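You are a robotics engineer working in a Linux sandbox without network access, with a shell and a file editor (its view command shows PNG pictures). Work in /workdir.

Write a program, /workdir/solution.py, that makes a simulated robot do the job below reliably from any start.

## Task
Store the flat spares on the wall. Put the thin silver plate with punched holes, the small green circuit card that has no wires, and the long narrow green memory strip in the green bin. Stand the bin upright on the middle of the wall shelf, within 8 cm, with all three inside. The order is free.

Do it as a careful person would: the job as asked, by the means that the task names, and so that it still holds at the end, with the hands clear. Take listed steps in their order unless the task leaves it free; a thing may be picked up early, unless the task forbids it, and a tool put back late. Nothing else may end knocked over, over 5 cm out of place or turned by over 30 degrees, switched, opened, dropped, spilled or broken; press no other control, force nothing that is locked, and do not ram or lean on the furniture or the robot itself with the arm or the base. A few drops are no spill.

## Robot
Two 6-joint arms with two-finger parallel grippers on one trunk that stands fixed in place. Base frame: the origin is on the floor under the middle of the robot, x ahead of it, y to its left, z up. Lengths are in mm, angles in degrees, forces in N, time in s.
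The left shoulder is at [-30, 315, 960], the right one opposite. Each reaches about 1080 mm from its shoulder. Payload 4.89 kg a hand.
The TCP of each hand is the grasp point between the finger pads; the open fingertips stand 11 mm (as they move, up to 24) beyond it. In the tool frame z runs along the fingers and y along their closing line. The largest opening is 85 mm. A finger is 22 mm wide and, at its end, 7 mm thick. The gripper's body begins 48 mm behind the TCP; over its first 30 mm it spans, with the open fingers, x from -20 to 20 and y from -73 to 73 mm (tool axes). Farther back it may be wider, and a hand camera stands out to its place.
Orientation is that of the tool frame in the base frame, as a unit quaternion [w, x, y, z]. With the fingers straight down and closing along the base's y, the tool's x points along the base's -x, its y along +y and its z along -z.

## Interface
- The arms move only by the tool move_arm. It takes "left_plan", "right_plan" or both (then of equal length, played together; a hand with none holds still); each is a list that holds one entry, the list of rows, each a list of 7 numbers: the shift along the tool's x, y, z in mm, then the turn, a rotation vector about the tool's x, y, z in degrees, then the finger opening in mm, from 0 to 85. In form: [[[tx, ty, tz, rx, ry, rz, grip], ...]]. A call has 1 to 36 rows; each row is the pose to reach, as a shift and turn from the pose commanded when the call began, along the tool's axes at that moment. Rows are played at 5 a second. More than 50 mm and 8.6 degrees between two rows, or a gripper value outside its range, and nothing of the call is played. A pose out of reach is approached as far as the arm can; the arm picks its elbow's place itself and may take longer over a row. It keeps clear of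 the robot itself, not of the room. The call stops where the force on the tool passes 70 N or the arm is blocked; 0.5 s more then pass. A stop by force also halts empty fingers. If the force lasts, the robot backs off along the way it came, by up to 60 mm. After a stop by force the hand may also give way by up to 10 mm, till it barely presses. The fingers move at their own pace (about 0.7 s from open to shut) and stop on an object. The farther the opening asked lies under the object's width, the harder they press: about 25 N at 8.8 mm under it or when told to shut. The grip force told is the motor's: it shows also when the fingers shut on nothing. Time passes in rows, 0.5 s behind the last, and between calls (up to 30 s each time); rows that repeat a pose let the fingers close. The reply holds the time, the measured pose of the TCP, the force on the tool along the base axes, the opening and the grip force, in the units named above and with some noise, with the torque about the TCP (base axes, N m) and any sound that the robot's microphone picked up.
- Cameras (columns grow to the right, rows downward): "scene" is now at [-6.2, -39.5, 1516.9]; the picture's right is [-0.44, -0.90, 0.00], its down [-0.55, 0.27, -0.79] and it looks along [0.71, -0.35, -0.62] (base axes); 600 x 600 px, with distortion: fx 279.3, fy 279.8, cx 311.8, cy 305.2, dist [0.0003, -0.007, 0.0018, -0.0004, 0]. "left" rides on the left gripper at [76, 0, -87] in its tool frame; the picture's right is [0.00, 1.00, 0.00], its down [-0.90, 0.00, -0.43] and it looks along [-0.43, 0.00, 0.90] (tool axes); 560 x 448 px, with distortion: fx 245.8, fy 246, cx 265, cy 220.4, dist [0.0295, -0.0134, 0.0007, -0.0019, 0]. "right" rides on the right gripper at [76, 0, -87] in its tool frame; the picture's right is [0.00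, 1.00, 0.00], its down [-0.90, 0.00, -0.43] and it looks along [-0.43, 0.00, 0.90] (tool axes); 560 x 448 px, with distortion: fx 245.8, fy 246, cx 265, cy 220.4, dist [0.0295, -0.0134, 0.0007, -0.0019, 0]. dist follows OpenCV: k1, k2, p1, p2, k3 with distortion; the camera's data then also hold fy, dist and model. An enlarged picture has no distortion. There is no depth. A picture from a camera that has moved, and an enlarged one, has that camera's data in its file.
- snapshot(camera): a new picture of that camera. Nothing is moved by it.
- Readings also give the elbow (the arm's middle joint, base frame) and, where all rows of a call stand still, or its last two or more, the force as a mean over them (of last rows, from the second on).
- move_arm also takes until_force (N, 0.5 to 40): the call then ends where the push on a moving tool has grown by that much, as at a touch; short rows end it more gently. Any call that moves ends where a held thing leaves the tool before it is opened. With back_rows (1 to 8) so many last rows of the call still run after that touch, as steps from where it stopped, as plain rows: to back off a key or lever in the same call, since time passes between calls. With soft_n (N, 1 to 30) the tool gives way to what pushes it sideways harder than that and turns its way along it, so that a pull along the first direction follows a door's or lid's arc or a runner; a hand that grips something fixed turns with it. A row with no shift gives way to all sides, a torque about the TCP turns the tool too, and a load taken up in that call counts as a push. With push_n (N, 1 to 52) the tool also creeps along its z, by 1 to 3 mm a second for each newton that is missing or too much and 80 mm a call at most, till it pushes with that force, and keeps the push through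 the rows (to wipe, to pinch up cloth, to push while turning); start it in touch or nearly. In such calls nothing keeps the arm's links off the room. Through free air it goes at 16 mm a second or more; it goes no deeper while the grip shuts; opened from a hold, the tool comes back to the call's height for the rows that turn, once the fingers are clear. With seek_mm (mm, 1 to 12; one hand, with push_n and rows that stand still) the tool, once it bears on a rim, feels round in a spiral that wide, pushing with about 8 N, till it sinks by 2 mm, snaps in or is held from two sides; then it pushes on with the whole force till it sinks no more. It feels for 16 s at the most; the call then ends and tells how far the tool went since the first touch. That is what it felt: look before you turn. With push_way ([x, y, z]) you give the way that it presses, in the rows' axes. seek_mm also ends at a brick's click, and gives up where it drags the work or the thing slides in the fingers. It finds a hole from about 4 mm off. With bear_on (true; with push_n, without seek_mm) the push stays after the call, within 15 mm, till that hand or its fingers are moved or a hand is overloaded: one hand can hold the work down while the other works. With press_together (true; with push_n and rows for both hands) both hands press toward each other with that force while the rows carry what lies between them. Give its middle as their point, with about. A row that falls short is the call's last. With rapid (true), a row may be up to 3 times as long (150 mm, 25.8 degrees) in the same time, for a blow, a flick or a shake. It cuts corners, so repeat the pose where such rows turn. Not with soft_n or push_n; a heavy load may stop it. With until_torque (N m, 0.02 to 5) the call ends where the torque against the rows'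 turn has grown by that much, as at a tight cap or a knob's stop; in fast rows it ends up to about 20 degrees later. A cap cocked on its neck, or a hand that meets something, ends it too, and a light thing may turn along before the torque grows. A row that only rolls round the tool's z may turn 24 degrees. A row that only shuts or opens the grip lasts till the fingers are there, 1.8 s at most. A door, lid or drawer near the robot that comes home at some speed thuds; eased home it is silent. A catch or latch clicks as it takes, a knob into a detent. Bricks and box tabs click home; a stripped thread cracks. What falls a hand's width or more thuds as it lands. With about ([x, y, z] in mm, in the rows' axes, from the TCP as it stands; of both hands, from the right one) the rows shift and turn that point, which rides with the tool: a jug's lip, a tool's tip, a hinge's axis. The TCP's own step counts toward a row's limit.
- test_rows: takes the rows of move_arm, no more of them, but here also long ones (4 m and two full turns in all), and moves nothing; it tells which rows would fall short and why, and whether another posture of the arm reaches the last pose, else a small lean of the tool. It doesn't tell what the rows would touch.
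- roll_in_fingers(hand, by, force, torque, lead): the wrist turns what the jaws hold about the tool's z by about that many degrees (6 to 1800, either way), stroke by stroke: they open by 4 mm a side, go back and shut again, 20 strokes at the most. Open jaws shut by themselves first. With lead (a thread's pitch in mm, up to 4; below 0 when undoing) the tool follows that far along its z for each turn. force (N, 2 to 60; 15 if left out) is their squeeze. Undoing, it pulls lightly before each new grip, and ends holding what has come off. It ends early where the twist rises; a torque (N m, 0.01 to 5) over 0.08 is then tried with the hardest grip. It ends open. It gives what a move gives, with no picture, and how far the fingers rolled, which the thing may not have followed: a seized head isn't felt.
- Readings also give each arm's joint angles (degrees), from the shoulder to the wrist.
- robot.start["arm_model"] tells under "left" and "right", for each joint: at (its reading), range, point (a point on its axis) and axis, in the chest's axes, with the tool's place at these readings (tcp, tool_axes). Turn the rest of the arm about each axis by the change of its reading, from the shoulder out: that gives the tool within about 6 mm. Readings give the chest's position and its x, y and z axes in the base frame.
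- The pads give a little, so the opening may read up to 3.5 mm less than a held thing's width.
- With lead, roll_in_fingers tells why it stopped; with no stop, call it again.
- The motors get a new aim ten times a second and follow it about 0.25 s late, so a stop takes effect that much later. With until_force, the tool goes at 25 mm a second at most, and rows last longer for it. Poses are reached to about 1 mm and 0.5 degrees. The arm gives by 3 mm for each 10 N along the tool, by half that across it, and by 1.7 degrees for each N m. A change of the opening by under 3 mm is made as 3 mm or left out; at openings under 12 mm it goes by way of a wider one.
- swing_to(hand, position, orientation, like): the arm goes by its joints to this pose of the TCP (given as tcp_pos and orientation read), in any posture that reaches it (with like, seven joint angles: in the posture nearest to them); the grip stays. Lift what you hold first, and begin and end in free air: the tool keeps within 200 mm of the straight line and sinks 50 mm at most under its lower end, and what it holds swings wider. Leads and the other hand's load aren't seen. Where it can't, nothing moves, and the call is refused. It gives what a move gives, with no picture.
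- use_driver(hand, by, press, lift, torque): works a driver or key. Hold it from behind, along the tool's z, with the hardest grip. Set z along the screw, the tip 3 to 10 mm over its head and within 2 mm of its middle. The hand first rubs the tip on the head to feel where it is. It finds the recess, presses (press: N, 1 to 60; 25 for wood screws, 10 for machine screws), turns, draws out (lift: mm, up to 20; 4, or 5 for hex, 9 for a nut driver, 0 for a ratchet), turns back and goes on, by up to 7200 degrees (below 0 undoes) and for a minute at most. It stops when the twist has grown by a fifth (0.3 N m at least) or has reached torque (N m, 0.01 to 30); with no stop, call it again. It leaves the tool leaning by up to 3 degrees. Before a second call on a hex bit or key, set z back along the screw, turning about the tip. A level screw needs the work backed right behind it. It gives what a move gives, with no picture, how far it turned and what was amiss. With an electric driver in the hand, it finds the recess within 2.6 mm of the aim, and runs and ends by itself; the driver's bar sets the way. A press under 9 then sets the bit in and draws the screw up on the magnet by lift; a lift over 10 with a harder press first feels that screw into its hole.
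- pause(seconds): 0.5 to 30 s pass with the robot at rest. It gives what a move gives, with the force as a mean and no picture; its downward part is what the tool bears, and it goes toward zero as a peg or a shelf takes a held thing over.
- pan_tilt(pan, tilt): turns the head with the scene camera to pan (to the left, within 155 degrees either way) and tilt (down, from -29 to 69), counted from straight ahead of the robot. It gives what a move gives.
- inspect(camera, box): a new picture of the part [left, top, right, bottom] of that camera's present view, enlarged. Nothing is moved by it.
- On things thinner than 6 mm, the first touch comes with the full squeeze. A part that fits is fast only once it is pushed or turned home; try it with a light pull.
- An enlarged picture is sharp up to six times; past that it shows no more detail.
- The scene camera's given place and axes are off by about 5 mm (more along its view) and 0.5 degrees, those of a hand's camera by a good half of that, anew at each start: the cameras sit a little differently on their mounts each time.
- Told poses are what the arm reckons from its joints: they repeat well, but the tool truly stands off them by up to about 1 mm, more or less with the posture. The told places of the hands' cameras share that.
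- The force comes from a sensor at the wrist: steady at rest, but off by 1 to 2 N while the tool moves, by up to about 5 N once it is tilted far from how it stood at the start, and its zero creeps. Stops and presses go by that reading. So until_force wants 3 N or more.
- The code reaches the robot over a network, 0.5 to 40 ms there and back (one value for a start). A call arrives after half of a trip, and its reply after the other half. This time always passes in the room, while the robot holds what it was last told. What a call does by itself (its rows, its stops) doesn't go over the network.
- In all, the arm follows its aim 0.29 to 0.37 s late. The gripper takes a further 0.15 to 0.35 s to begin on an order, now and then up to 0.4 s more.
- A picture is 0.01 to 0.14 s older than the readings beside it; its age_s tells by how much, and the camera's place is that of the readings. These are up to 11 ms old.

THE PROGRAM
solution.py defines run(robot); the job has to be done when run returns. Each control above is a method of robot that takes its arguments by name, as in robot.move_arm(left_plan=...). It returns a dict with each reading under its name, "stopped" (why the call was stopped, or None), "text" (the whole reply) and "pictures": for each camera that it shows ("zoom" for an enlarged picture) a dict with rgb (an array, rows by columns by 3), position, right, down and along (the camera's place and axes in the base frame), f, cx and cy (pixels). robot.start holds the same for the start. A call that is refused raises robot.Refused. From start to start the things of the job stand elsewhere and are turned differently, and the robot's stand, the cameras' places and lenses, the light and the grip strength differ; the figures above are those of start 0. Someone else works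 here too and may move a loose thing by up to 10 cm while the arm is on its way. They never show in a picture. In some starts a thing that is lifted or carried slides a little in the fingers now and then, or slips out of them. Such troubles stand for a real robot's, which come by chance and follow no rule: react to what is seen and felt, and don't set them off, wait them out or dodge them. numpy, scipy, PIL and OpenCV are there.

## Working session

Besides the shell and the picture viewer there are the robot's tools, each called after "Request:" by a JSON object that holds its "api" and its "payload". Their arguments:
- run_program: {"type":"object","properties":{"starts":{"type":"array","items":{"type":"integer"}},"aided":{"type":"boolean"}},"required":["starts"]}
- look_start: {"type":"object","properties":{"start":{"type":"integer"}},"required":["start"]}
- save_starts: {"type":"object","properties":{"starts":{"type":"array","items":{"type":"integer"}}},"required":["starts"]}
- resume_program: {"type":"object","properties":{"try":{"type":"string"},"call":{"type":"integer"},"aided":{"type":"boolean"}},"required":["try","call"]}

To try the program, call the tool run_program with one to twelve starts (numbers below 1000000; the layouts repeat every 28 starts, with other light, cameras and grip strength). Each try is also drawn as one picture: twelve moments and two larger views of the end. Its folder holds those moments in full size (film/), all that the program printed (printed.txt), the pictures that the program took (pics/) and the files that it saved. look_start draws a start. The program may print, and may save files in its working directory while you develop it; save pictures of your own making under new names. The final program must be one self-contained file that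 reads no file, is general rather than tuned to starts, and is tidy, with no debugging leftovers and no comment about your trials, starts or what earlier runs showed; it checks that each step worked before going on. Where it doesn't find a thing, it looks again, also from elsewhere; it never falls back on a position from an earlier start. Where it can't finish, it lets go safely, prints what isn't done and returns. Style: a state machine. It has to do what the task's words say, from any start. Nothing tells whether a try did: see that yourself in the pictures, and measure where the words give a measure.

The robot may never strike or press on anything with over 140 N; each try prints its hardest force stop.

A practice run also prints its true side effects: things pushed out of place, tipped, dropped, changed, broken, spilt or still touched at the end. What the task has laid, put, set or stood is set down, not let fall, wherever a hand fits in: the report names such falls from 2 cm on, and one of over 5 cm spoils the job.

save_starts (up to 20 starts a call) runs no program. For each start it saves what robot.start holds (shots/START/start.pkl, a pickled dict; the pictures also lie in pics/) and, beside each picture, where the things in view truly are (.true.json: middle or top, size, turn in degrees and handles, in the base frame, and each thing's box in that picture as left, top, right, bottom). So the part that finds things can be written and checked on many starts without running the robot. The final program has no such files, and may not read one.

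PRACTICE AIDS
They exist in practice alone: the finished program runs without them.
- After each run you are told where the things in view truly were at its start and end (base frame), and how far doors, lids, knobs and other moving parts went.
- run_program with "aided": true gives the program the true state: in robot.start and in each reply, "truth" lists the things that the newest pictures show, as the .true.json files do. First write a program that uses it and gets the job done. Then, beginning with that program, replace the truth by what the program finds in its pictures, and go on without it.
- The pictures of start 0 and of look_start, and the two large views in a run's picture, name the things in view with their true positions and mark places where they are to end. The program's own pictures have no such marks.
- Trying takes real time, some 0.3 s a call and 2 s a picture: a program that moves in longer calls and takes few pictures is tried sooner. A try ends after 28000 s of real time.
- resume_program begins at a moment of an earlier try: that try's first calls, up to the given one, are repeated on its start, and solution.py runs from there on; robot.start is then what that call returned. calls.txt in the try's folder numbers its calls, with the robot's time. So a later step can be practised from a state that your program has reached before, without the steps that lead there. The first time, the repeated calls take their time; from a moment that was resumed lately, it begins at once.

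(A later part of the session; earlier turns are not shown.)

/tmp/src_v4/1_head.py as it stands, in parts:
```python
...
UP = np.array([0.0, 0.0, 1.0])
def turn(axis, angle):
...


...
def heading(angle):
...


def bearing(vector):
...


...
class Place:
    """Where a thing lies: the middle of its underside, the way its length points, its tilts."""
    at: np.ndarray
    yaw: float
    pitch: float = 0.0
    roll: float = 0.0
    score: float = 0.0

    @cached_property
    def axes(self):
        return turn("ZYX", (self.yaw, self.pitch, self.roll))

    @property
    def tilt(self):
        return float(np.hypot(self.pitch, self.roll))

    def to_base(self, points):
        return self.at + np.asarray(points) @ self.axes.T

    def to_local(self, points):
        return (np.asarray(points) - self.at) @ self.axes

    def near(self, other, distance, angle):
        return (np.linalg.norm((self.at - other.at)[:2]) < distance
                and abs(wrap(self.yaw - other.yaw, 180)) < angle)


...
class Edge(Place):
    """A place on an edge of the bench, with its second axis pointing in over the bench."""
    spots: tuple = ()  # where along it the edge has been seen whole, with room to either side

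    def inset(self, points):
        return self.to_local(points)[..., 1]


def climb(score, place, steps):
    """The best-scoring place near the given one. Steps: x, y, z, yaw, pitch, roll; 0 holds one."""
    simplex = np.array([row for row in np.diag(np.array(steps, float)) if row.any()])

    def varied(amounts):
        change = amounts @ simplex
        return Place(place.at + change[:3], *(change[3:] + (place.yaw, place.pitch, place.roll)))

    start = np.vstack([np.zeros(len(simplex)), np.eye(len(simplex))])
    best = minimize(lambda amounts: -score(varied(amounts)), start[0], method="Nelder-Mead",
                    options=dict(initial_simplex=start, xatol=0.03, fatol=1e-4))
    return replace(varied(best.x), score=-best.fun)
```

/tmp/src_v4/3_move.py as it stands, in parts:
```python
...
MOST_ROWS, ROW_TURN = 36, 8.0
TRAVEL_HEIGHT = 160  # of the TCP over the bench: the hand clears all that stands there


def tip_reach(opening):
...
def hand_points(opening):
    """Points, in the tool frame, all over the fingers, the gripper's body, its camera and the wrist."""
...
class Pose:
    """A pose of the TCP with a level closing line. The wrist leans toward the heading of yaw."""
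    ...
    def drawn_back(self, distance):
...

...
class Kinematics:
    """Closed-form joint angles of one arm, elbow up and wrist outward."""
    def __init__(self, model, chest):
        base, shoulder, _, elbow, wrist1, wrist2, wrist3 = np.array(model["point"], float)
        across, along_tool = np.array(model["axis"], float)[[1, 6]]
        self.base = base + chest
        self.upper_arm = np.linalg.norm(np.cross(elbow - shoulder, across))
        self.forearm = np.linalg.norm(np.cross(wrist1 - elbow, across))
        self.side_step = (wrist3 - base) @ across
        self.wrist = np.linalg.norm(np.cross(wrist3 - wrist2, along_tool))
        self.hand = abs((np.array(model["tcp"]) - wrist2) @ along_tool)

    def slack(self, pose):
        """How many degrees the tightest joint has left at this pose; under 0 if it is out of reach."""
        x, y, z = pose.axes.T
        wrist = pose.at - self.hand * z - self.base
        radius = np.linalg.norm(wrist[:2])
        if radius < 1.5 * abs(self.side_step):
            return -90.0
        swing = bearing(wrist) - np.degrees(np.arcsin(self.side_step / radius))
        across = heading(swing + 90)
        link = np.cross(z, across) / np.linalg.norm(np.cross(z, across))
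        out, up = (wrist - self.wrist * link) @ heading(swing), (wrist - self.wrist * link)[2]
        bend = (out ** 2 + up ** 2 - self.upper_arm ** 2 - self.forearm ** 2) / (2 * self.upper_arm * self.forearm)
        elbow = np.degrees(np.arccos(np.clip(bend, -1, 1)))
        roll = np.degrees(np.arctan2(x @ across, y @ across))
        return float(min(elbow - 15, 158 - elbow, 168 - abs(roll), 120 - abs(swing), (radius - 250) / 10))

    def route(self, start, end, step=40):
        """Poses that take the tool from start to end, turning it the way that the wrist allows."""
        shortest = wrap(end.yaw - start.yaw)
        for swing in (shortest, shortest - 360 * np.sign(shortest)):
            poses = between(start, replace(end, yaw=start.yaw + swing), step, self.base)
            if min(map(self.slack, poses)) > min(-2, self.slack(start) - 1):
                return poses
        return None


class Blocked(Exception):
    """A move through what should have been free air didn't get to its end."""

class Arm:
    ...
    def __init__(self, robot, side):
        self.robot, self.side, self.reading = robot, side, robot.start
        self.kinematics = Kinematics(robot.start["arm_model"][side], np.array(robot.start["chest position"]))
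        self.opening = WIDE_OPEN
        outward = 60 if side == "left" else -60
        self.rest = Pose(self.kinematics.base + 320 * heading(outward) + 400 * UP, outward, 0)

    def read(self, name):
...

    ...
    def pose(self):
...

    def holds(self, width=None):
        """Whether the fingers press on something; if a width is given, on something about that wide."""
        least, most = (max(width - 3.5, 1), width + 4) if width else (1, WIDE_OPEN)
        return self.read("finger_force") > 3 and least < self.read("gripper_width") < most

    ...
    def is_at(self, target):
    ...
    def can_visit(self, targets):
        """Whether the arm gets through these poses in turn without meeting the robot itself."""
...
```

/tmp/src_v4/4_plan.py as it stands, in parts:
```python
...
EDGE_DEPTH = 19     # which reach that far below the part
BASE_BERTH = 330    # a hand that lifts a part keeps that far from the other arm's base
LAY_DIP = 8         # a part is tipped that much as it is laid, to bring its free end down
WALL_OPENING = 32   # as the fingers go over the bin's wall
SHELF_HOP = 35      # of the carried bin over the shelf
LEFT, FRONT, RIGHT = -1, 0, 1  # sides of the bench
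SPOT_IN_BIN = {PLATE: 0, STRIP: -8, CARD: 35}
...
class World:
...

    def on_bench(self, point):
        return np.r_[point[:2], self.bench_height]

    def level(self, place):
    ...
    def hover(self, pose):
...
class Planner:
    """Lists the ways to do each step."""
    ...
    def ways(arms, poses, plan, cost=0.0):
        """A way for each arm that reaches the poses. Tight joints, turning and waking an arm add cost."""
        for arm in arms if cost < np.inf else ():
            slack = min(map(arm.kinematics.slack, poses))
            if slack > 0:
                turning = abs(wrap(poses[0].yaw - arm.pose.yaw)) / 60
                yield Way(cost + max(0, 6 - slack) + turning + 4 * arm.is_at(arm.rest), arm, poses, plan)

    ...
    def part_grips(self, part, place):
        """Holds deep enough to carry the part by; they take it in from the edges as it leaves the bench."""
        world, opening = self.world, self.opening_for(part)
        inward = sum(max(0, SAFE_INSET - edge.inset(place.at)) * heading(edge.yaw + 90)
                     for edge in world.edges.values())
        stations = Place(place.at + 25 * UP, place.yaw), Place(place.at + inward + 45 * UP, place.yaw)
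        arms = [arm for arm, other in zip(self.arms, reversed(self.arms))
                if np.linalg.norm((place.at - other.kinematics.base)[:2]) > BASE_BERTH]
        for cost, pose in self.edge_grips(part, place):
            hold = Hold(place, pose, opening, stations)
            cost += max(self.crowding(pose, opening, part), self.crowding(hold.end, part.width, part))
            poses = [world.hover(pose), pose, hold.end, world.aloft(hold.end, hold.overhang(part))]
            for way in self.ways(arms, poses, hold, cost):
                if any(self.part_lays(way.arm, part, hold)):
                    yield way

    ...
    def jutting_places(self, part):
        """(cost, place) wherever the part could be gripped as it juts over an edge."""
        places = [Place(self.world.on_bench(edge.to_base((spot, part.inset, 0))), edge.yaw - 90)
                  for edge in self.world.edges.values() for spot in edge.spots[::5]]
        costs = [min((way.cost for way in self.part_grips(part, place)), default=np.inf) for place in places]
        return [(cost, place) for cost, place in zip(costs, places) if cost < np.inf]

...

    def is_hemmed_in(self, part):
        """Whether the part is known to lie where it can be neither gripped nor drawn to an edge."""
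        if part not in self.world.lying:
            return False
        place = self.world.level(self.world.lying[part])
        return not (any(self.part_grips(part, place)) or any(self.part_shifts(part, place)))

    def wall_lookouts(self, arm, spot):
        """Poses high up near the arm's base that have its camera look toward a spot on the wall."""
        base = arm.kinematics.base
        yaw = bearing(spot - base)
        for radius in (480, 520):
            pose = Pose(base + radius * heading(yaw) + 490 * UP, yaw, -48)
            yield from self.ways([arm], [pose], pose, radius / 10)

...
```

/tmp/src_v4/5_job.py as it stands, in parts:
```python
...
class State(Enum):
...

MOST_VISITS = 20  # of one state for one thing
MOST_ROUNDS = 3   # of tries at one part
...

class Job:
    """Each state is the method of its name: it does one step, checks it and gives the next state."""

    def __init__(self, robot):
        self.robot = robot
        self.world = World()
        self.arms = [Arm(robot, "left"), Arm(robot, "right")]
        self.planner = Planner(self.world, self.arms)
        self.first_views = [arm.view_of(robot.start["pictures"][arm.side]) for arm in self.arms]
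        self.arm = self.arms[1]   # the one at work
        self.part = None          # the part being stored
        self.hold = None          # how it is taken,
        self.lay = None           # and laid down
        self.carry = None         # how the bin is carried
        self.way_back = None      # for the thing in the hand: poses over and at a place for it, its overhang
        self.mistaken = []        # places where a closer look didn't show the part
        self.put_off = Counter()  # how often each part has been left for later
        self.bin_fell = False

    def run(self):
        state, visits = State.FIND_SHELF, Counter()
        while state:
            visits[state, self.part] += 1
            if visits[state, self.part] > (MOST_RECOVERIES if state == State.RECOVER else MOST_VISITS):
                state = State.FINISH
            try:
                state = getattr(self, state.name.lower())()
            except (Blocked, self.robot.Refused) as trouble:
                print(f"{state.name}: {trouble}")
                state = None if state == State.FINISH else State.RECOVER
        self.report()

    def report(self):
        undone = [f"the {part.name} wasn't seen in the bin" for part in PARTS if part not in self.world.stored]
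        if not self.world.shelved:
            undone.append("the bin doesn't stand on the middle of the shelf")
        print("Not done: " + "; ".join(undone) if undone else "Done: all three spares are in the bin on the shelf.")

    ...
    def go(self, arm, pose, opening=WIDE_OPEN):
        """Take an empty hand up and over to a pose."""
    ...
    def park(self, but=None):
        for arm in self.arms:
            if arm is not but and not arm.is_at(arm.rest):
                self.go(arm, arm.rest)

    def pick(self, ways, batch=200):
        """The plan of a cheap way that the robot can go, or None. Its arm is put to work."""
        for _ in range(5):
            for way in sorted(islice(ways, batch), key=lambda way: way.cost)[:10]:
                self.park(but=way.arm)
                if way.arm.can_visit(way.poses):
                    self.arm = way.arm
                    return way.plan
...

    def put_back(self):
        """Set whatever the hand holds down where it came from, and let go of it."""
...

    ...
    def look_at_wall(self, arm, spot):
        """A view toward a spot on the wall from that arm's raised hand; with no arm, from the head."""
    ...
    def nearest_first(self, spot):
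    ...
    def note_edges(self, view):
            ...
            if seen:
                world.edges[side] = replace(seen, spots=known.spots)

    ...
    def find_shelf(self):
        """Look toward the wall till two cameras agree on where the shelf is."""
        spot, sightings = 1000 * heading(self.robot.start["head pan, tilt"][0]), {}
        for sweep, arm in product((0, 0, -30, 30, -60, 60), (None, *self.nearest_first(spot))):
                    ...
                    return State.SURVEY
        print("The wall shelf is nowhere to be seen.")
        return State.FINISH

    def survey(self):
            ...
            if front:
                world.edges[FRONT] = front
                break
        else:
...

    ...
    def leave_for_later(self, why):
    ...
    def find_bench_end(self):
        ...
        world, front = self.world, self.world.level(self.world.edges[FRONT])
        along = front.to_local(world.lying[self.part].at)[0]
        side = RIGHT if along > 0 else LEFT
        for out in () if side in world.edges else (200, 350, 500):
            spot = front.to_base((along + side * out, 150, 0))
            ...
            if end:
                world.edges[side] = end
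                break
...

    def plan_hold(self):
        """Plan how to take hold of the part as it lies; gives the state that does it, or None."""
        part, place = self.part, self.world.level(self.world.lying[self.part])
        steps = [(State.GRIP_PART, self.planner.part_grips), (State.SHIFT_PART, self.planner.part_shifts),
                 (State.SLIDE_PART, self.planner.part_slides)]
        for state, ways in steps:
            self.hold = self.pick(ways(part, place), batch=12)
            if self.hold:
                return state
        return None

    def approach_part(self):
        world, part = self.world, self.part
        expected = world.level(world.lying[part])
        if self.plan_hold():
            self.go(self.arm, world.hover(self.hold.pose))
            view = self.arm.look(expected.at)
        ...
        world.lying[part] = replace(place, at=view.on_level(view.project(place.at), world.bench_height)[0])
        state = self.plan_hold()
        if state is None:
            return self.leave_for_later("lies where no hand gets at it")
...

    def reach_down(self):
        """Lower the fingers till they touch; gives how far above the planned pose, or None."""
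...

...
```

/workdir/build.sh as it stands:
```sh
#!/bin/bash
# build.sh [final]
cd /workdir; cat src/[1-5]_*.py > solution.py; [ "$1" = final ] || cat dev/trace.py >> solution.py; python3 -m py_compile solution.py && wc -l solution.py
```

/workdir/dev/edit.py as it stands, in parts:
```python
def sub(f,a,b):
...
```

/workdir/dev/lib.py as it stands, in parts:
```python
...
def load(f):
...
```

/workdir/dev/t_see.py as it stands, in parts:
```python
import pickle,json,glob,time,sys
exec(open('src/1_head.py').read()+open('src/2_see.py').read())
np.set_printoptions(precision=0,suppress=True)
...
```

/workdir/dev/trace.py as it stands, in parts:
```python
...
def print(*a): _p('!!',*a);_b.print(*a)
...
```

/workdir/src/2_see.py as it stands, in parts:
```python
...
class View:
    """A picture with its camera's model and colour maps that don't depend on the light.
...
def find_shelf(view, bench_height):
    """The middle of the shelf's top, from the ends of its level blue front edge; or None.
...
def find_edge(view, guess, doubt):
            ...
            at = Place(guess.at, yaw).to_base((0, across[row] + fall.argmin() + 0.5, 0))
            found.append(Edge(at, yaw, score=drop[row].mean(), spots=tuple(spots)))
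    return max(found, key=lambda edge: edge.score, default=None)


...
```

Request:
{"api": "run_program", "payload": {"starts": [53], "aided": true}}

```text
start 53: the program ran to its end; ended at 57 s after 1402 calls; force stops 0; side effects: none; picture: runs/019_start53/film.png
truly, at the start (base frame, mm): port plate middle [469.0, 72.0, 761.0], turned -123.0 degrees; board bin middle [380.0, -120.0, 802.0], turned 0.0 degrees; scrap card middle [456.0, -327.0, 766.0], turned 169.0 degrees; memory module middle [296.0, -319.0, 761.0], turned 112.0 degrees; parts shelf top [850.0, -130.0, 1198.0], turned -90.0 degrees
truly, at the end (base frame, mm): port plate middle [469.0, 72.0, 761.0], turned -123.0 degrees; board bin middle [380.0, -120.0, 802.0], turned 0.0 degrees; scrap card middle [456.0, -327.0, 766.0], turned 169.0 degrees; memory module middle [296.0, -319.0, 761.0], turned 112.0 degrees; parts shelf top [850.0, -130.0, 1198.0], turned -90.0 degrees
time: 8.2
left_tcp_pos: [219.9, 696.6, 1359.4]
left_orientation: [0.0, -0.501, 0.866, -0.001]
left_ft_force: [-0.6, -0.1, 0.3]
left_wrist_torque: [0.04, -0.1, 0.0]
left_gripper_width: 85.0
left_finger_force: 0.0
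left_joint angles: [-84.8, -16.9, 0.0, 70.0, 53.0, 89.9, -24.7]
left_elbow: [56.1, 297.0, 1366.9]
right_tcp_pos: [219.6, -697.6, 1360.1]
right_orientation: [0.0, 0.499, 0.867, -0.001]
right_ft_force: [-0.2, 0.1, -0.2]
right_wrist_torque: [-0.01, -0.04, -0.03]
right_gripper_width: 85.0
right_finger_force: 0.0
right_joint angles: [-84.8, -16.9, 0.0, 70.1, 53.3, 90.0, -25.0]
right_elbow: [56.0, -296.1, 1367.1]
right joints allow a turn about the tool's z of: [200.0, -150.0]
chest position: [-0.1, -0.1, 960.1]
chest axes: [[1.0, -0.0001, 0.0], [0.0001, 1.0, 0.0], [0.0, 0.0, 1.0]]
head pan, tilt: [-12.1, 41.8]
```

```bash
cd /workdir && ./build.sh && cat > /tmp/a.py <<'E'
exec(open('/workdir/dev/lib.py').read())
import re
out,rd,model=pickle.load(open('runs/019_start53/coll.pkl','rb'))
print(np.array(model['right']['point']),np.array(model['right']['axis']),model['right']['at'])
C=Counter()
for s,at,yaw,lean,n,t in out:
    m=re.search(r'row ([\d, ]+) \(row \d+: ([^;]*)',t)
    C[s,m and (str(n) in m.group(1).split(', '),m.group(2))]+=1
for k,v in C.items():print(k,v)
k=Kinematics(model['right'],np.array([0,0,960.]));print(vars(k))
print([o[5] for o in out if 'fall short' in o[5]][:3])
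E
python3 /tmp/a.py
```

```text
1614 solution.py
[[  60.  -420.     0. ]
 [  78.5 -283.2    0. ]
 [  78.5 -283.2    0. ]
 [ -71.6 -395.2  403.4]
 [ 230.5 -436.   649.8]
 [ 247.5 -310.1  649.8]
 [ 346.6 -323.5  549.8]] [[ 0.   0.   1. ]
 [ 0.1  1.   0. ]
 [ 0.   0.   0. ]
 [ 0.1  1.   0. ]
 [-0.1 -1.   0. ]
 [-1.   0.1 -0. ]
 [ 0.  -0.  -1. ]] [-7.69, -18.35, 0.0, 69.41, 51.06, 90.01, -7.72]
('left', None) 748
('left', (True, 'the arm would meet the other arm')) 132
('left', (True, "the arm would meet the robot's body")) 20
('right', None) 420
('right', (True, 'the arm would meet the other arm')) 70
('right', (True, "the arm would meet the robot's body")) 10
{'base': array([  60., -420.,  960.]), 'upper_arm': np.float64(424.9959283306328), 'forearm': np.float64(391.96870480766955), 'side_step': np.float64(133.97858), 'wrist': np.float64(99.98926363120394), 'hand': np.float64(242.11258999999995)}
['left hand would fall short: row 8 (row 8: the arm would meet the other arm; short by 98.0 mm and 0.0 degrees; no clear posture reaches the last pose from here)', 'left hand would fall short: row 8 (row 8: the arm would meet the other arm; short by 136.0 mm and 0.0 degrees; no clear posture reaches the last pose from here)', "left hand would fall short: row 8 (row 8: the arm would meet the robot's body; short by 7.0 mm and 0.0 degrees; no clear posture reaches the last pose from here; it does with the tool turned by [16.0, 24.0, -8.0] degrees about the base axes)"]
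```

```bash
cd /workdir && cat > /tmp/a.py <<'E'
exec(open('/workdir/dev/lib.py').read())
import re
out,rd,model=pickle.load(open('runs/019_start53/coll.pkl','rb'))
K={s:Kinematics(model[s],np.array([0,0,960.])) for s in('left','right')}
def skel(k,pose):
    x,y,z=pose.axes.T
    w=pose.at-k.hand*z-k.base;r=np.linalg.norm(w[:2]);swing=bearing(w)-np.degrees(np.arcsin(k.side_step/r));ac=heading(swing+90)
    link=np.cross(z,ac);link/=np.linalg.norm(link)
    w3=w+k.base;w2=w3-k.wrist*link;w1=w2-k.side_step*ac
    return np.array([w3,w2,w1]),k.base+k.side_step*ac
rest={s:Pose(K[s].base+320*heading(o)+400*UP,o,0) for s,o in(('left',60),('right',-60))}
D=[]
for s,at,yaw,lean,n,t in out:
    o='left' if s=='right' else 'right'
    p=Pose(at,yaw,lean);pts,_=skel(K[s],p);_,sh=skel(K[o],rest[o])
    lab=1 if 'other arm' in t else 2 if "body" in t else 0
    hp=p.to_base(hand_points(85))
    posts=np.array([K[o].base,sh])
    dw=np.linalg.norm((pts[:,None]-posts)[...,:2],axis=-1).min()
    dh=np.linalg.norm((hp[:,None]-posts)[...,:2],axis=-1).min()
    low=hp[hp[:,2]<840]
    D.append((lab,s=='left',dw,dh,np.linalg.norm(pts[:,:2],axis=1).min(),low[:,0].min() if len(low) else 999,*at,yaw,lean,hp[hp[:,2]<900][:,0].min(initial=999)))
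D=np.array(D)
for side in(1,0):
    A=D[(D[:,0]==1)&(D[:,1]==side)];F=D[(D[:,0]==0)&(D[:,1]==side)]
    print('side',side,'coll dw',np.sort(A[:,2])[-12:],'\n free dw',np.sort(F[:,2])[:40:3])
    m=lambda X:np.minimum(X[:,2]-60,X[:,3])
    print(' coll m',np.sort(m(A))[-12:],'\n free m',np.sort(m(F))[:80:5])
print(D[D[:,0]==2][:,[1,4,5,11,6,7,8,9,10]])
F=D[D[:,0]==0];print(np.sort(F[:,4])[:20],np.sort(F[:,5])[:30])
E
python3 /tmp/a.py
```

```text
side 1 coll dw [175.2 179.7 182.1 186.  186.1 186.2 186.9 192.6 193.5 210.1 228.2 244.2] 
 free dw [131.4 144.8 147.2 157.6 163.9 169.3 173.3 176.8 178.4 180.4 182.7 185.6 187.3 189.2]
 coll m [ 86.5  86.8  87.5  88.3  88.8  89.2  93.2  96.9 111.3 123.8 125.  143. ] 
 free m [ 65.1  79.7  85.1  92.8 101.4 105.9 109.4 112.7 114.1 118.2 120.8 123.4 126.3 130.8 134.2 137.1]
side 0 coll dw [163.9 173.5 173.9 175.8 176.2 180.5 186.3 190.8 198.6 201.8 204.3 205.4] 
 free dw [118.2 142.  147.2 152.8 166.4 177.  184.6 191.1 193.8 202.3 209.4 218.  222.  227.2]
 coll m [ 79.8  84.3  90.9  95.7  95.7  98.1 100.4 105.6 106.1 107.6 123.6 142.6] 
 free m [ 27.6  66.2  76.2  85.2 105.4 111.7 115.4 130.  138.4 152.5 156.2 162.  167.7 170.8 178.4 188.1]
[[   1.   214.8  162.9  122.2  185.8  -40.3  780.    10.2   21.7]
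 [   1.   191.9  131.8  131.8  206.2 -149.1  780.   290.9    6.8]
 [   1.   233.3  151.4  151.4  219.7  -44.5  780.    68.6   31.1]
 [   1.   304.8  150.9  150.7  174.7 -217.1  780.   349.8   33.4]
 [   1.   249.6  135.2  134.6  179.6  -92.6  780.   321.9   30.9]
 [   1.   199.8  145.9  145.9  202.2 -216.   780.   210.2    3.2]
 [   1.   214.2  111.5  111.5  188.  -241.7  780.   257.9    1.1]
 [   1.   145.3  109.   109.   177.5  -49.5  780.   305.8    7.2]
 [   1.   195.4  134.2  134.2  209.6 -157.2  780.   104.1   -6.3]
 [   1.   178.1   81.8   73.4  178.9 -194.6  780.    43.6  -16.9]
 [   1.   121.5  109.3  109.3  189.5  -54.4  780.   243.9   15.6]
 [   1.   247.9  134.3  134.3  201.6   -1.7  780.    68.    33.8]
 [   1.   203.5  147.2  147.2  224.5 -321.6  780.    95.1   36.5]
 [   1.   113.3  126.   125.5  176.8  -62.8  780.   202.4    5.2]
 [   1.   107.3  103.2   99.9  187.  -199.   780.   301.6  -23.1]
 [   1.   173.5  151.7   99.5  184.  -118.5  780.    15.8    9.9]
 [   1.   215.7  147.2  147.2  206.4  -64.3  780.   311.4   20.3]
 [   1.   155.4  129.7  129.5  211.8  -69.1  780.   291.6  -22.2]
 [   1.   243.5  132.4  119.8  192.  -221.2  780.   317.    10.4]
 [   1.   151.1  121.1  121.1  195.2 -156.8  780.   268.1  -24.9]
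 [   0.   187.4  102.4  102.4  181.4   54.8  780.   262.1   39.2]
 [   0.   124.3  116.8   91.4  186.4   14.4  780.   316.8   -7.8]
 [   0.   184.   124.1   95.3  181.6  189.7  780.    36.2    2.9]
 [   0.   195.   129.9  129.9  203.9  299.5  780.   271.6   29.6]
 [   0.   134.1   73.4   61.7  185.3  157.1  780.   329.3  -20. ]
 [   0.   238.7  139.8  139.8  190.7  -27.5  780.   139.5  -23.2]
 [   0.   145.5  126.7  126.7  204.7   86.3  780.    72.    -8.1]
 [   0.   167.7  125.1  125.1  199.5  132.9  780.    88.4    4.8]
 [   0.   227.1  132.5  132.5  206.9  -36.4  780.    89.3  -20.9]
 [   0.   148.9  118.4  118.4  193.5  -42.9  780.    91.7   34.2]]
[ 35.2  49.3  51.7  62.3  70.2  78.1  88.   93.2  93.5 106.6 107.8 110.2 110.5 111.  113.6 117.  118.8 121.6 121.8 128.6] [ 88.1 146.5 148.3 150.  152.8 154.9 155.6 155.7 158.1 158.7 161.5 162.  162.3 164.8 164.9 165.1 165.4 165.7 167.7 168.2 169.7 170.  171.1 172.  172.3 177.2 177.9 178.3 179.8 180. ]
```

```bash
cd /workdir && cat > /tmp/e.py <<'E'
exec(open('/workdir/dev/edit.py').read())
span('1_head.py','    spots: tuple = ()','def climb','''    stretch: tuple = ()  # from where to where along it the edge has been seen, with room to spare

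    def inset(self, points):
        return self.to_local(points)[..., 1]

    def joined_to(self, known):
        """This sighting of the edge, with the stretch of an earlier one added."""
        ends = [*self.stretch, *(self.to_local(known.to_base((end, 0, 0)))[0] for end in known.stretch)]
        return replace(self, stretch=(min(ends), max(ends)))


''')
sub('2_see.py','spots=tuple(spots)','stretch=(spots[0], spots[-1])')
span('3_move.py','        self.hand = abs(','    def route(','''        self.hand = abs((np.array(model["tcp"]) - wrist2) @ along_tool)
        outward = np.copysign(60, self.base[1])
        self.rest = Pose(self.base + 320 * heading(outward) + 400 * UP, outward, 0)
        self.posts = None

    def keep_off(self, other):
        """Count the other arm's base and its resting upper arm as upright posts in the way."""
        self.posts = other.base + np.outer((0, other.side_step), heading(other.swing(other.rest) + 90))

    def swing(self, pose):
        wrist = pose.drawn_back(self.hand).at - self.base
        return bearing(wrist) - np.degrees(np.arcsin(min(self.side_step / np.linalg.norm(wrist[:2]), 1)))

    def slack(self, pose):
        """How many degrees the tightest joint has left at this pose; under 0 if it is out of reach."""
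        x, y, z = pose.axes.T
        swing = self.swing(pose)
        across = heading(swing + 90)
        link = np.cross(z, across) / np.linalg.norm(np.cross(z, across))
        joints = pose.at - np.cumsum([0 * z, self.hand * z, self.wrist * link, self.side_step * across], axis=0)
        span = np.linalg.norm(joints[3] - self.base)
        bend = (span ** 2 - self.upper_arm ** 2 - self.forearm ** 2) / (2 * self.upper_arm * self.forearm)
        elbow = np.degrees(np.arccos(np.clip(bend, -1, 1)))
        roll = np.degrees(np.arctan2(x @ across, y @ across))
        radius = np.linalg.norm((joints[1] - self.base)[:2])
        berth = np.linalg.norm((joints[:, None] - self.posts)[..., :2], axis=-1).min()
        return float(min(elbow - 15, 158 - elbow, 168 - abs(roll), 120 - abs(swing),
                         (radius - 250) / 10, (berth - ARM_BERTH) / 10))

''')
sub('3_move.py','''all that stands there
''','''all that stands there
ARM_BERTH = 180      # between the middle lines of one arm's wrist and the other arm
''')
sub('3_move.py','''        outward = 60 if side == "left" else -60
        self.rest = Pose(self.kinematics.base + 320 * heading(outward) + 400 * UP, outward, 0)
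''','')
sub('3_move.py','''    def holds(self, width=None):''','''    @property
    def rests(self):
        return self.is_at(self.kinematics.rest)

    def holds(self, width=None):''')
sub('4_plan.py',"BASE_BERTH = 330    # a hand that lifts a part keeps that far from the other arm's base\n","")
sub('4_plan.py',"4 * arm.is_at(arm.rest)","4 * arm.rests")
sub('4_plan.py','''        arms = [arm for arm, other in zip(self.arms, reversed(self.arms))
                if np.linalg.norm((place.at - other.kinematics.base)[:2]) > BASE_BERTH]
''','')
sub('4_plan.py','for way in self.ways(arms, poses, hold, cost):','for way in self.ways(self.arms, poses, hold, cost):')
sub('4_plan.py','for spot in edge.spots[::5]]','for spot in np.arange(*edge.stretch, 25)]')
span('4_plan.py','    def is_hemmed_in','    def wall_lookouts','')
sub('4_plan.py','''    def on_bench(self, point):''','''    def note_edge(self, side, edge):
        self.edges[side] = edge.joined_to(self.edges.get(side, edge))

    def nearest_end(self, part):
        return RIGHT if self.shelf.to_local(self.lying[part].at)[0] > 0 else LEFT

    def on_bench(self, point):''')
sub('5_job.py','''        self.planner = Planner(''','''        for arm, other in zip(self.arms, reversed(self.arms)):
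            arm.kinematics.keep_off(other.kinematics)
        self.planner = Planner(''')
sub('5_job.py','''            if arm is not but and not arm.is_at(arm.rest):
                self.go(arm, arm.rest)''','''            if arm is not but and not arm.rests:
                self.go(arm, arm.kinematics.rest)''')
span('5_job.py','MOST_VISITS = 20','class Job','''MOST_VISITS = 10  # of one state in one round
MOST_ROUNDS = 4   # of tries at one part
MOST_TROUBLES = 6


''')
sub('5_job.py','''        self.bin_fell = False

''','''        self.ends_sought = set()  # the sides on which the bench's end has been looked for
        self.bin_fell = False

''')
span('5_job.py','        state, visits = State.FIND_SHELF','    def report','''        state, visits, troubles = State.FIND_SHELF, Counter(), 0
        while state:
            visit = state, self.part, self.put_off[self.part]
            visits[visit] += 1
            if visits[visit] > MOST_VISITS:
                state = self.leave_for_later("has taken too many tries") if self.part else State.FINISH
            try:
                state = getattr(self, state.name.lower())()
            except (Blocked, self.robot.Refused) as trouble:
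                print(f"{state.name}: {trouble}")
                troubles += 1
                if state == State.FINISH:
                    break
                state = State.RECOVER if troubles < MOST_TROUBLES else State.FINISH
        self.report()

''')
sub('5_job.py','world.edges[side] = replace(seen, spots=known.spots)','world.note_edge(side, seen)')
span('5_job.py','        spot, sightings = 1000','        print("The wall shelf','''        first = find_shelf(View(self.robot.start["pictures"]["scene"]), self.world.bench_height)
        sightings = {None: first} if first else {}
        spot = first.at if first else 1000 * heading(self.robot.start["head pan, tilt"][0])
        for sweep, arm in product((0, -25, 25, -50, 50, 0), (*self.nearest_first(spot), None)):
            view = self.look_at_wall(arm, turn("z", sweep / 5 if sightings else sweep) @ spot)
            shelf = view and find_shelf(view, self.world.bench_height)
            if shelf:
                sightings[arm], spot = shelf, shelf.at
                alike = [other for other in sightings.values() if other.near(shelf, 70, 6)]
                if len(alike) > 1:
                    self.world.shelf = max(alike, key=lambda place: place.score)
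                    return State.SURVEY
''')
sub('5_job.py','''                world.edges[FRONT] = front
                break''','''                world.note_edge(FRONT, front)
                break''')
sub('5_job.py','''                world.edges[FRONT] = front
                return State.FIND_BENCH_END if self.planner.is_hemmed_in(self.part) else State.APPROACH_PART''','''                world.note_edge(FRONT, front)
                return State.APPROACH_PART''')
sub('5_job.py','''        along = front.to_local(world.lying[self.part].at)[0]
        side = RIGHT if along > 0 else LEFT
        for out in () if side in world.edges else (200, 350, 500):''','''        along, side = front.to_local(world.lying[self.part].at)[0], world.nearest_end(self.part)
        self.ends_sought.add(side)
        for out in (200, 350, 500):''')
sub('5_job.py','world.edges[side] = end','world.note_edge(side, end)')
sub('5_job.py','''        """Plan how to take hold of the part as it lies; gives the state that does it, or None."""
''','''        """Plan how to take hold of the part as it lies; gives the state that does it, or None.

        A part is slid only once the others have had their turn, as that may have cleared its way.
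        """
''')
sub('5_job.py','''        steps = [(State.GRIP_PART, self.planner.part_grips), (State.SHIFT_PART, self.planner.part_shifts),
                 (State.SLIDE_PART, self.planner.part_slides)]
''','''        steps = [(State.GRIP_PART, self.planner.part_grips), (State.SHIFT_PART, self.planner.part_shifts)]
        if self.put_off[part]:
            steps.append((State.SLIDE_PART, self.planner.part_slides))
''')
span('5_job.py','        state = self.plan_hold()\n','    def reach_down','''        seen_from, state = self.arm.pose, self.plan_hold()
        if state:
            in_sight = np.linalg.norm(seen_from.at - world.hover(self.hold.pose).at) < 60
            return state if in_sight else State.APPROACH_PART
        if world.nearest_end(part) not in self.ends_sought:
            return State.FIND_BENCH_END
        return self.leave_for_later("lies where no hand gets at it")

''')
E
python3 /tmp/e.py; sed -i "s/if hasattr(p,'spots'): .*/if hasattr(p,'stretch'): o+=f' stretch {_f(p.stretch)}'/" dev/trace.py; ./build.sh; cat dev/t_plan.py
```

```text
1644 solution.py
exec(open('/workdir/dev/lib.py').read())
from multiprocessing import Pool
def one(job):
    s,seed=job
    rng=np.random.default_rng(seed*100+s)
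    T={}
    for c in ['scene','left','right']:
        for t in json.load(open(f'/workdir/shots/{s}/pics/000_{c}.true.json'))['things']: T.setdefault(t['name'],t)
    class R: start=pickle.load(open(f'/workdir/shots/{s}/start.pkl','rb'))
    w=World();arms=[Arm(R,'left'),Arm(R,'right')];P=Planner(w,arms);e=dict(truth=T)
    w.bench_height=760;w.bin=tplace(e,'bin');B=Place(w.bin.at,w.bin.yaw-180)
    w.shelf=Place(B.to_base((10,475,438)),B.yaw);w.edges={0:Edge(B.to_base((0,-150,0)),B.yaw,spots=tuple(range(-700,490,5))),1:Edge(B.to_base((551,0,0)),B.yaw+90,spots=tuple(range(-85,111,5)))}
    for a in arms:
        v=a.view_of(R.start['pictures'][a.side],w.bin.at);v.hide(w.bin.to_base(bin_corners(4)));w.bench.update(v,760)
    w.lying={p:tplace(e,p) for p in PARTS};out=f'{s}'
    best=lambda g,n=None:min(islice(g,n),key=lambda x:x.cost,default=None)
    for p in PARTS:
        if seed:
            for _ in range(50):
                q=Place(w.lying[p].at+rng.uniform(40,100)*heading(rng.uniform(0,360)),w.lying[p].yaw+rng.uniform(-60,60))
                body=q.to_base(footprint(p.length,p.width,10)+UP);l=w.edges[0].to_local(body)
                if w.gap(body,but=p)>8 and l[:,1].min()>-10 and l[:,1].max()<310 and l[:,0].max()<560: w.lying[p]=q;break
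        t=time.time()
        for n,g,k in (('grip',P.part_grips,None),('shift',P.part_shifts,6),('SLIDE',P.part_slides,9)):
            b=best(g(p,w.lying[p]),k)
            if b: break
        out+=f" | {p.name[-5:]} "+(f"{n} {b.arm.side[0]} c{b.cost:.0f} l{b.plan.pose.lean}" if b else 'NONE')
        if b and n=='shift':
            g=best(P.part_grips(p,b.plan.stations[-1]));out+=f" t{b.plan.stations[-1].yaw-b.plan.place.yaw:.0f} d{np.linalg.norm(b.plan.stations[-1].at-w.lying[p].at):.0f} >{g.arm.side[0]} l{g.plan.pose.lean}"
        out+=f' {time.time()-t:.1f}s';del w.lying[p]
    if seed: w.bin=Place(w.bin.at+B.axes@(rng.uniform(-100,100),rng.uniform(-50,40),0),w.bin.yaw+rng.uniform(-60,60))
    b=best(P.bin_carries());out+=' | bin '+(f"{b.arm.side[0]} c{b.cost:.0f} l{b.plan.grip.lean}" if b else 'NONE')
    return out
cv2.setNumThreads(1)
with Pool(os.cpu_count()) as p:
    for o in p.imap(one,[(s,int(k)) for k in sys.argv[1:] for s in range(28)]): print(o,flush=True)
```

```bash
cd /workdir && sed -i 's/spots=tuple(range(-700,490,5))/stretch=(-340,400)/; s/spots=tuple(range(-85,111,5))/stretch=(-45,50)/; s/e=dict(truth=T)$/e=dict(truth=T);arms[0].kinematics.keep_off(arms[1].kinematics);arms[1].kinematics.keep_off(arms[0].kinematics)/' dev/t_plan.py && time python3 dev/t_plan.py 0 1
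```

```text
0 | plate shift r c8 l5 t-47 d80 >r l0 0.6s | strip shift r c11 l25 t4 d121 >r l0 0.6s |  card shift r c19 l35 t-5 d174 >r l0 0.5s | bin r c2 l-40
1 | plate shift r c5 l25 t-4 d99 >l l0 0.6s | strip shift r c19 l25 t37 d25 >r l20 0.7s |  card shift r c15 l25 t-83 d242 >r l0 0.4s | bin r c2 l-45
2 | plate shift l c8 l25 t30 d154 >l l0 0.5s | strip shift r c11 l25 t-77 d86 >r l0 0.5s |  card shift r c15 l25 t49 d233 >r l0 0.4s | bin r c0 l-35
3 | plate shift l c12 l25 t-70 d220 >l l0 0.6s | strip shift r c15 l25 t-16 d149 >r l20 0.5s |  card shift r c23 l25 t112 d378 >r l0 0.5s | bin r c2 l-45
4 | plate shift l c9 l25 t57 d121 >l l0 0.5s | strip shift r c16 l25 t-37 d81 >r l20 0.5s |  card shift r c17 l25 t177 d113 >r l0 0.5s | bin r c2 l-45
5 | plate shift r c8 l25 t-63 d83 >r l0 0.5s | strip shift r c13 l25 t1 d69 >r l20 0.5s |  card shift r c19 l15 t51 d358 >r l0 0.5s | bin r c2 l-45
6 | plate shift l c8 l25 t-45 d141 >l l0 0.5s | strip shift r c12 l25 t-23 d206 >r l0 0.5s |  card shift r c15 l25 t15 d301 >r l0 0.4s | bin r c2 l-45
7 | plate shift r c8 l25 t-38 d140 >r l0 0.5s | strip shift r c17 l25 t27 d307 >r l0 0.5s |  card shift r c17 l25 t-67 d307 >r l0 0.4s | bin r c2 l-45
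8 | plate shift r c12 l15 t83 d185 >r l0 0.6s | strip shift r c11 l25 t-89 d96 >r l0 0.5s |  card shift r c18 l25 t-128 d322 >r l0 0.5s | bin r c2 l-40
9 | plate shift r c10 l25 t63 d108 >r l0 0.6s | strip shift r c15 l25 t-31 d310 >r l0 0.5s |  card shift r c16 l25 t-181 d206 >r l0 0.6s | bin r c2 l-40
10 | plate shift l c8 l25 t-52 d124 >l l0 0.6s | strip shift r c19 l25 t57 d114 >r l20 0.5s |  card shift r c13 l25 t-108 d135 >r l0 0.4s | bin r c2 l-45
11 | plate shift r c11 l5 t-73 d140 >r l0 0.6s | strip shift r c15 l25 t-44 d245 >r l0 0.6s |  card shift r c11 l25 t-7 d190 >r l0 0.5s | bin r c2 l-40
12 | plate shift l c10 l25 t50 d185 >r l0 0.6s | strip SLIDE r c8 l45 10.4s |  card shift r c12 l25 t-37 d58 >r l0 0.4s | bin r c1 l-40
13 | plate shift l c8 l25 t48 d100 >r l0 0.5s | strip shift r c54 l25 t-76 d43 >r l20 0.5s |  card shift r c17 l25 t-146 d197 >r l0 0.4s | bin r c1 l-40
14 | plate shift l c5 l25 t3 d115 >r l0 0.5s | strip shift r c32 l5 t-91 d270 >r l0 0.7s |  card shift r c12 l25 t65 d118 >r l0 0.4s | bin r c1 l-40
15 | plate shift l c7 l25 t-39 d110 >r l0 0.5s | strip SLIDE r c8 l45 2.0s |  card shift r c11 l25 t-75 d119 >r l0 0.4s | bin r c1 l-40
16 | plate shift l c9 l25 t-66 d128 >l l0 0.5s | strip shift r c16 l25 t-33 d278 >r l0 0.5s |  card shift r c16 l25 t-111 d186 >r l0 0.4s | bin r c0 l-35
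17 | plate shift l c7 l25 t59 d56 >r l0 0.5s | strip shift r c13 l25 t-5 d254 >r l0 0.5s |  card shift r c15 l25 t-40 d52 >r l20 0.4s | bin r c1 l-40
18 | plate shift l c9 l25 t63 d119 >r l0 0.5s | strip SLIDE r c6 l45 2.4s |  card shift r c23 l35 t-153 d134 >r l0 0.5s | bin r c1 l-40
19 | plate shift r c9 l25 t39 d174 >l l0 0.6s | strip shift r c17 l25 t-46 d119 >r l20 0.5s |  card shift r c12 l25 t107 d117 >r l0 0.4s | bin r c2 l-45
20 | plate shift l c6 l25 t-13 d112 >r l0 0.6s | strip shift r c16 l25 t31 d154 >r l20 0.5s |  card shift r c12 l25 t-57 d114 >r l0 0.4s | bin r c2 l-45
21 | plate shift r c8 l25 t41 d117 >r l0 0.5s | strip shift r c12 l25 t28 d184 >r l0 0.5s |  card shift r c16 l25 t-124 d207 >r l0 0.4s | bin r c2 l-45
22 | plate shift r c8 l25 t44 d121 >r l0 0.5s | strip shift r c16 l25 t-56 d271 >r l0 0.6s |  card shift r c21 l35 t202 d134 >r l0 0.5s | bin r c1 l-40
23 | plate shift l c10 l25 t73 d135 >r l0 0.5s | strip shift r c13 l25 t14 d227 >r l0 0.5s |  card shift r c9 l25 t0 d24 >r l20 0.4s | bin r c2 l-45
24 | plate shift r c6 l25 t-15 d58 >r l0 0.6s | strip shift r c16 l25 t2 d347 >r l0 0.6s |  card shift r c16 l25 t-26 d348 >r l0 0.5s | bin r c2 l-40
25 | plate shift l c10 l25 t33 d222 >l l0 0.5s | strip shift r c21 l35 t-22 d342 >r l0 0.5s |  card shift r c19 l25 t101 d332 >r l0 0.4s | bin r c1 l-40
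26 | plate shift r c6 l25 t29 d98 >r l0 0.5s | strip shift r c17 l25 t-82 d306 >r l0 0.7s |  card shift r c14 l25 t-76 d197 >r l0 0.4s | bin r c1 l-40
27 | plate shift l c8 l25 t10 d173 >l l0 0.5s | strip shift r c43 l25 t54 d136 >r l20 0.6s |  card shift r c16 l25 t116 d190 >r l0 0.4s | bin r c1 l-40
0 | plate shift r c6 l25 t-22 d62 >r l0 0.5s | strip shift r c9 l25 t-56 d37 >r l0 0.6s |  card shift r c10 l25 t-28 d116 >r l0 0.5s | bin r c2 l-40
1 | plate shift r c8 l25 t-55 d94 >r l0 0.5s | strip shift r c20 l15 t-10 d88 >r l20 0.6s |  card shift r c15 l25 t-53 d258 >r l0 0.4s | bin r c3 l-30
2 | plate shift l c5 l25 t-9 d113 >l l0 0.5s | strip shift r c8 l25 t-73 d30 >r l0 0.5s |  card shift r c13 l25 t-10 d186 >r l0 0.4s | bin r c0 l-35
3 | plate shift r c12 l25 t86 d190 >l l0 0.6s | strip shift r c16 l25 t45 d256 >r l0 0.5s |  card shift r c21 l25 t58 d213 >r l20 0.4s | bin r c0 l-35
4 | plate shift l c6 l25 t27 d88 >l l0 0.5s | strip shift r c18 l25 t-42 d195 >r l20 0.5s |  card shift r c21 l25 t-155 d147 >r l0 0.4s | bin r c3 l-45
5 | plate shift r c7 l25 t-15 d155 >r l0 0.5s | strip shift r c10 l25 t63 d135 >r l0 0.5s |  card shift r c17 l25 t65 d283 >r l0 0.4s | bin r c4 l-45
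6 | plate shift l c7 l25 t-2 d207 >l l0 0.5s | strip shift r c17 l25 t-2 d267 >r l0 0.5s |  card shift r c14 l25 t67 d267 >r l0 0.4s | bin r c2 l-45
7 | plate shift r c6 l25 t-38 d62 >r l0 0.5s | strip shift r c20 l25 t18 d342 >r l0 0.5s |  card shift r c21 l25 t-24 d323 >r l0 0.4s | bin r c1 l-30
8 | plate shift r c9 l25 t-51 d189 >r l0 0.6s | strip shift r c14 l25 t-38 d156 >r l0 0.6s |  card shift r c16 l25 t-121 d326 >r l0 0.6s | bin r c2 l-40
9 | plate shift r c11 l25 t33 d179 >r l0 0.6s | strip shift r c12 l25 t6 d258 >r l0 0.6s |  card shift r c18 l25 t174 d167 >r l0 0.6s | bin r c2 l-40
10 | plate shift l c8 l25 t-78 d30 >l l0 0.5s | strip shift r c16 l25 t-69 d65 >r l20 0.5s |  card shift r c14 l15 t-162 d84 >r l0 0.5s | bin r c2 l-45
11 | plate shift r c12 l-5 t-74 d131 >r l0 0.5s | strip shift r c10 l15 t3 d176 >r l0 0.6s |  card shift r c14 l25 t-33 d196 >r l0 0.5s | bin r c2 l-40
12 | plate shift l c8 l25 t14 d206 >r l0 0.6s | strip SLIDE r c6 l10 9.7s |  card shift r c14 l25 t-15 d166 >r l0 0.4s | bin r c3 l40
13 | plate shift l c11 l25 t-89 d128 >r l0 0.6s | strip shift r c56 l25 t68 d126 >r l20 0.5s |  card shift r c17 l25 t171 d168 >r l0 0.4s | bin r c1 l-35
14 | plate shift l c8 l25 t11 d198 >r l0 0.5s | strip shift r c41 l25 t-18 d164 >r l20 0.6s |  card shift r c17 l25 t124 d142 >r l0 0.4s | bin r c1 l-40
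15 | plate shift r c7 l25 t7 d194 >r l0 0.5s | strip SLIDE r c2 l10 2.9s |  card shift r c12 l25 t-15 d140 >r l0 0.4s | bin r c3 l-40
16 | plate shift l c8 l25 t-78 d32 >l l0 0.5s | strip shift r c13 l25 t-11 d257 >r l0 0.5s |  card shift r c10 l25 t-54 d139 >r l0 0.4s | bin r c0 l-35
17 | plate shift l c8 l25 t47 d135 >r l0 0.5s | strip shift r c14 l25 t17 d202 >r l0 0.5s |  card shift r c19 l25 t2 d291 >r l0 0.4s | bin r c2 l-35
18 | plate shift l c12 l25 t90 d176 >r l0 0.5s | strip shift r c30 l5 t14 d294 >r l0 0.8s |  card shift r c17 l25 t171 d173 >r l0 0.4s | bin r c1 l-40
19 | plate shift r c12 l25 t26 d150 >l l0 0.5s | strip shift r c15 l25 t-8 d104 >r l20 0.5s |  card shift r c10 l25 t103 d101 >r l0 0.4s | bin r c1 l-35
20 | plate shift l c8 l25 t17 d202 >r l0 0.6s | strip shift r c17 l25 t-56 d309 >r l0 0.6s |  card shift r c17 l25 t-64 d185 >r l0 0.4s | bin r c1 l-35
21 | plate shift l c6 l25 t2 d147 >r l0 0.5s | strip shift r c13 l25 t7 d140 >r l0 0.5s |  card shift r c11 l25 t-94 d138 >r l0 0.4s | bin NONE
22 | plate shift l c11 l25 t59 d198 >r l0 0.6s | strip shift r c15 l25 t-57 d220 >r l0 0.7s |  card shift r c15 l25 t153 d139 >r l0 0.4s | bin r c3 l40
23 | plate shift l c12 l25 t-73 d215 >r l0 0.5s | strip shift r c16 l25 t-23 d293 >r l0 0.5s |  card shift r c13 l25 t61 d252 >r l0 0.4s | bin r c1 l-35
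24 | plate shift r c10 l15 t-71 d131 >r l0 0.6s | strip shift r c13 l25 t9 d306 >r l0 0.6s |  card shift r c23 l15 t-75 d60 >r l10 0.5s | bin r c5 l-35
25 | plate shift l c9 l15 t46 d126 >l l0 0.5s | strip shift r c18 l25 t-56 d363 >r l0 0.5s |  card shift r c15 l15 t73 d299 >r l0 0.4s | bin r c0 l-35
26 | plate shift r c11 l25 t81 d129 >r l0 0.5s | strip shift r c48 l25 t4 d206 >r l20 0.6s |  card shift r c11 l25 t-28 d155 >r l0 0.4s | bin r c1 l-35
27 | plate shift l c9 l25 t34 d183 >r l0 0.5s | strip shift r c21 l35 t-46 d376 >r l0 0.6s |  card shift r c13 l25 t144 d114 >r l0 0.4s | bin r c1 l-35
real	1m5.087s
user	2m7.669s
sys	0m0.789s
```

```bash
cd /workdir && cat > /tmp/e.py <<'E'
exec(open('/workdir/dev/edit.py').read())
span('5_job.py','    def pick(','    def put_back','''    def pick(self, ways, batch=200, dearest=np.inf):
        """The plan of a cheap way that the robot can go, or None. Its arm is put to work."""
        for _ in range(5):
            choice = [way for way in islice(ways, batch) if way.cost < dearest]
            for way in sorted(choice, key=lambda way: way.cost)[:10]:
                self.park(but=way.arm)
                if way.arm.can_visit(way.poses):
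                    self.arm = way.arm
                    return way.plan
        return None

''')
span('5_job.py','    def plan_hold(','    def approach_part','''    def plan_hold(self):
        """Plan how to take hold of the part as it lies; gives the state that does it, or None.

        Tight ways and sliding wait till the other parts have had their turn: that may make room.
        """
        part, place = self.part, self.world.level(self.world.lying[self.part])
        steps = [(State.GRIP_PART, self.planner.part_grips), (State.SHIFT_PART, self.planner.part_shifts)]
        if self.put_off[part]:
            steps.append((State.SLIDE_PART, self.planner.part_slides))
        for state, ways in steps:
            self.hold = self.pick(ways(part, place), batch=12, dearest=np.inf if self.put_off[part] else TIGHT)
            if self.hold:
                return state
        return None

''')
sub('4_plan.py','LEFT, FRONT, RIGHT =','TIGHT = 32          # a way that costs more has little room to spare\nLEFT, FRONT, RIGHT =')
E
python3 /tmp/e.py; ./build.sh
```

```text
1646 solution.py
```

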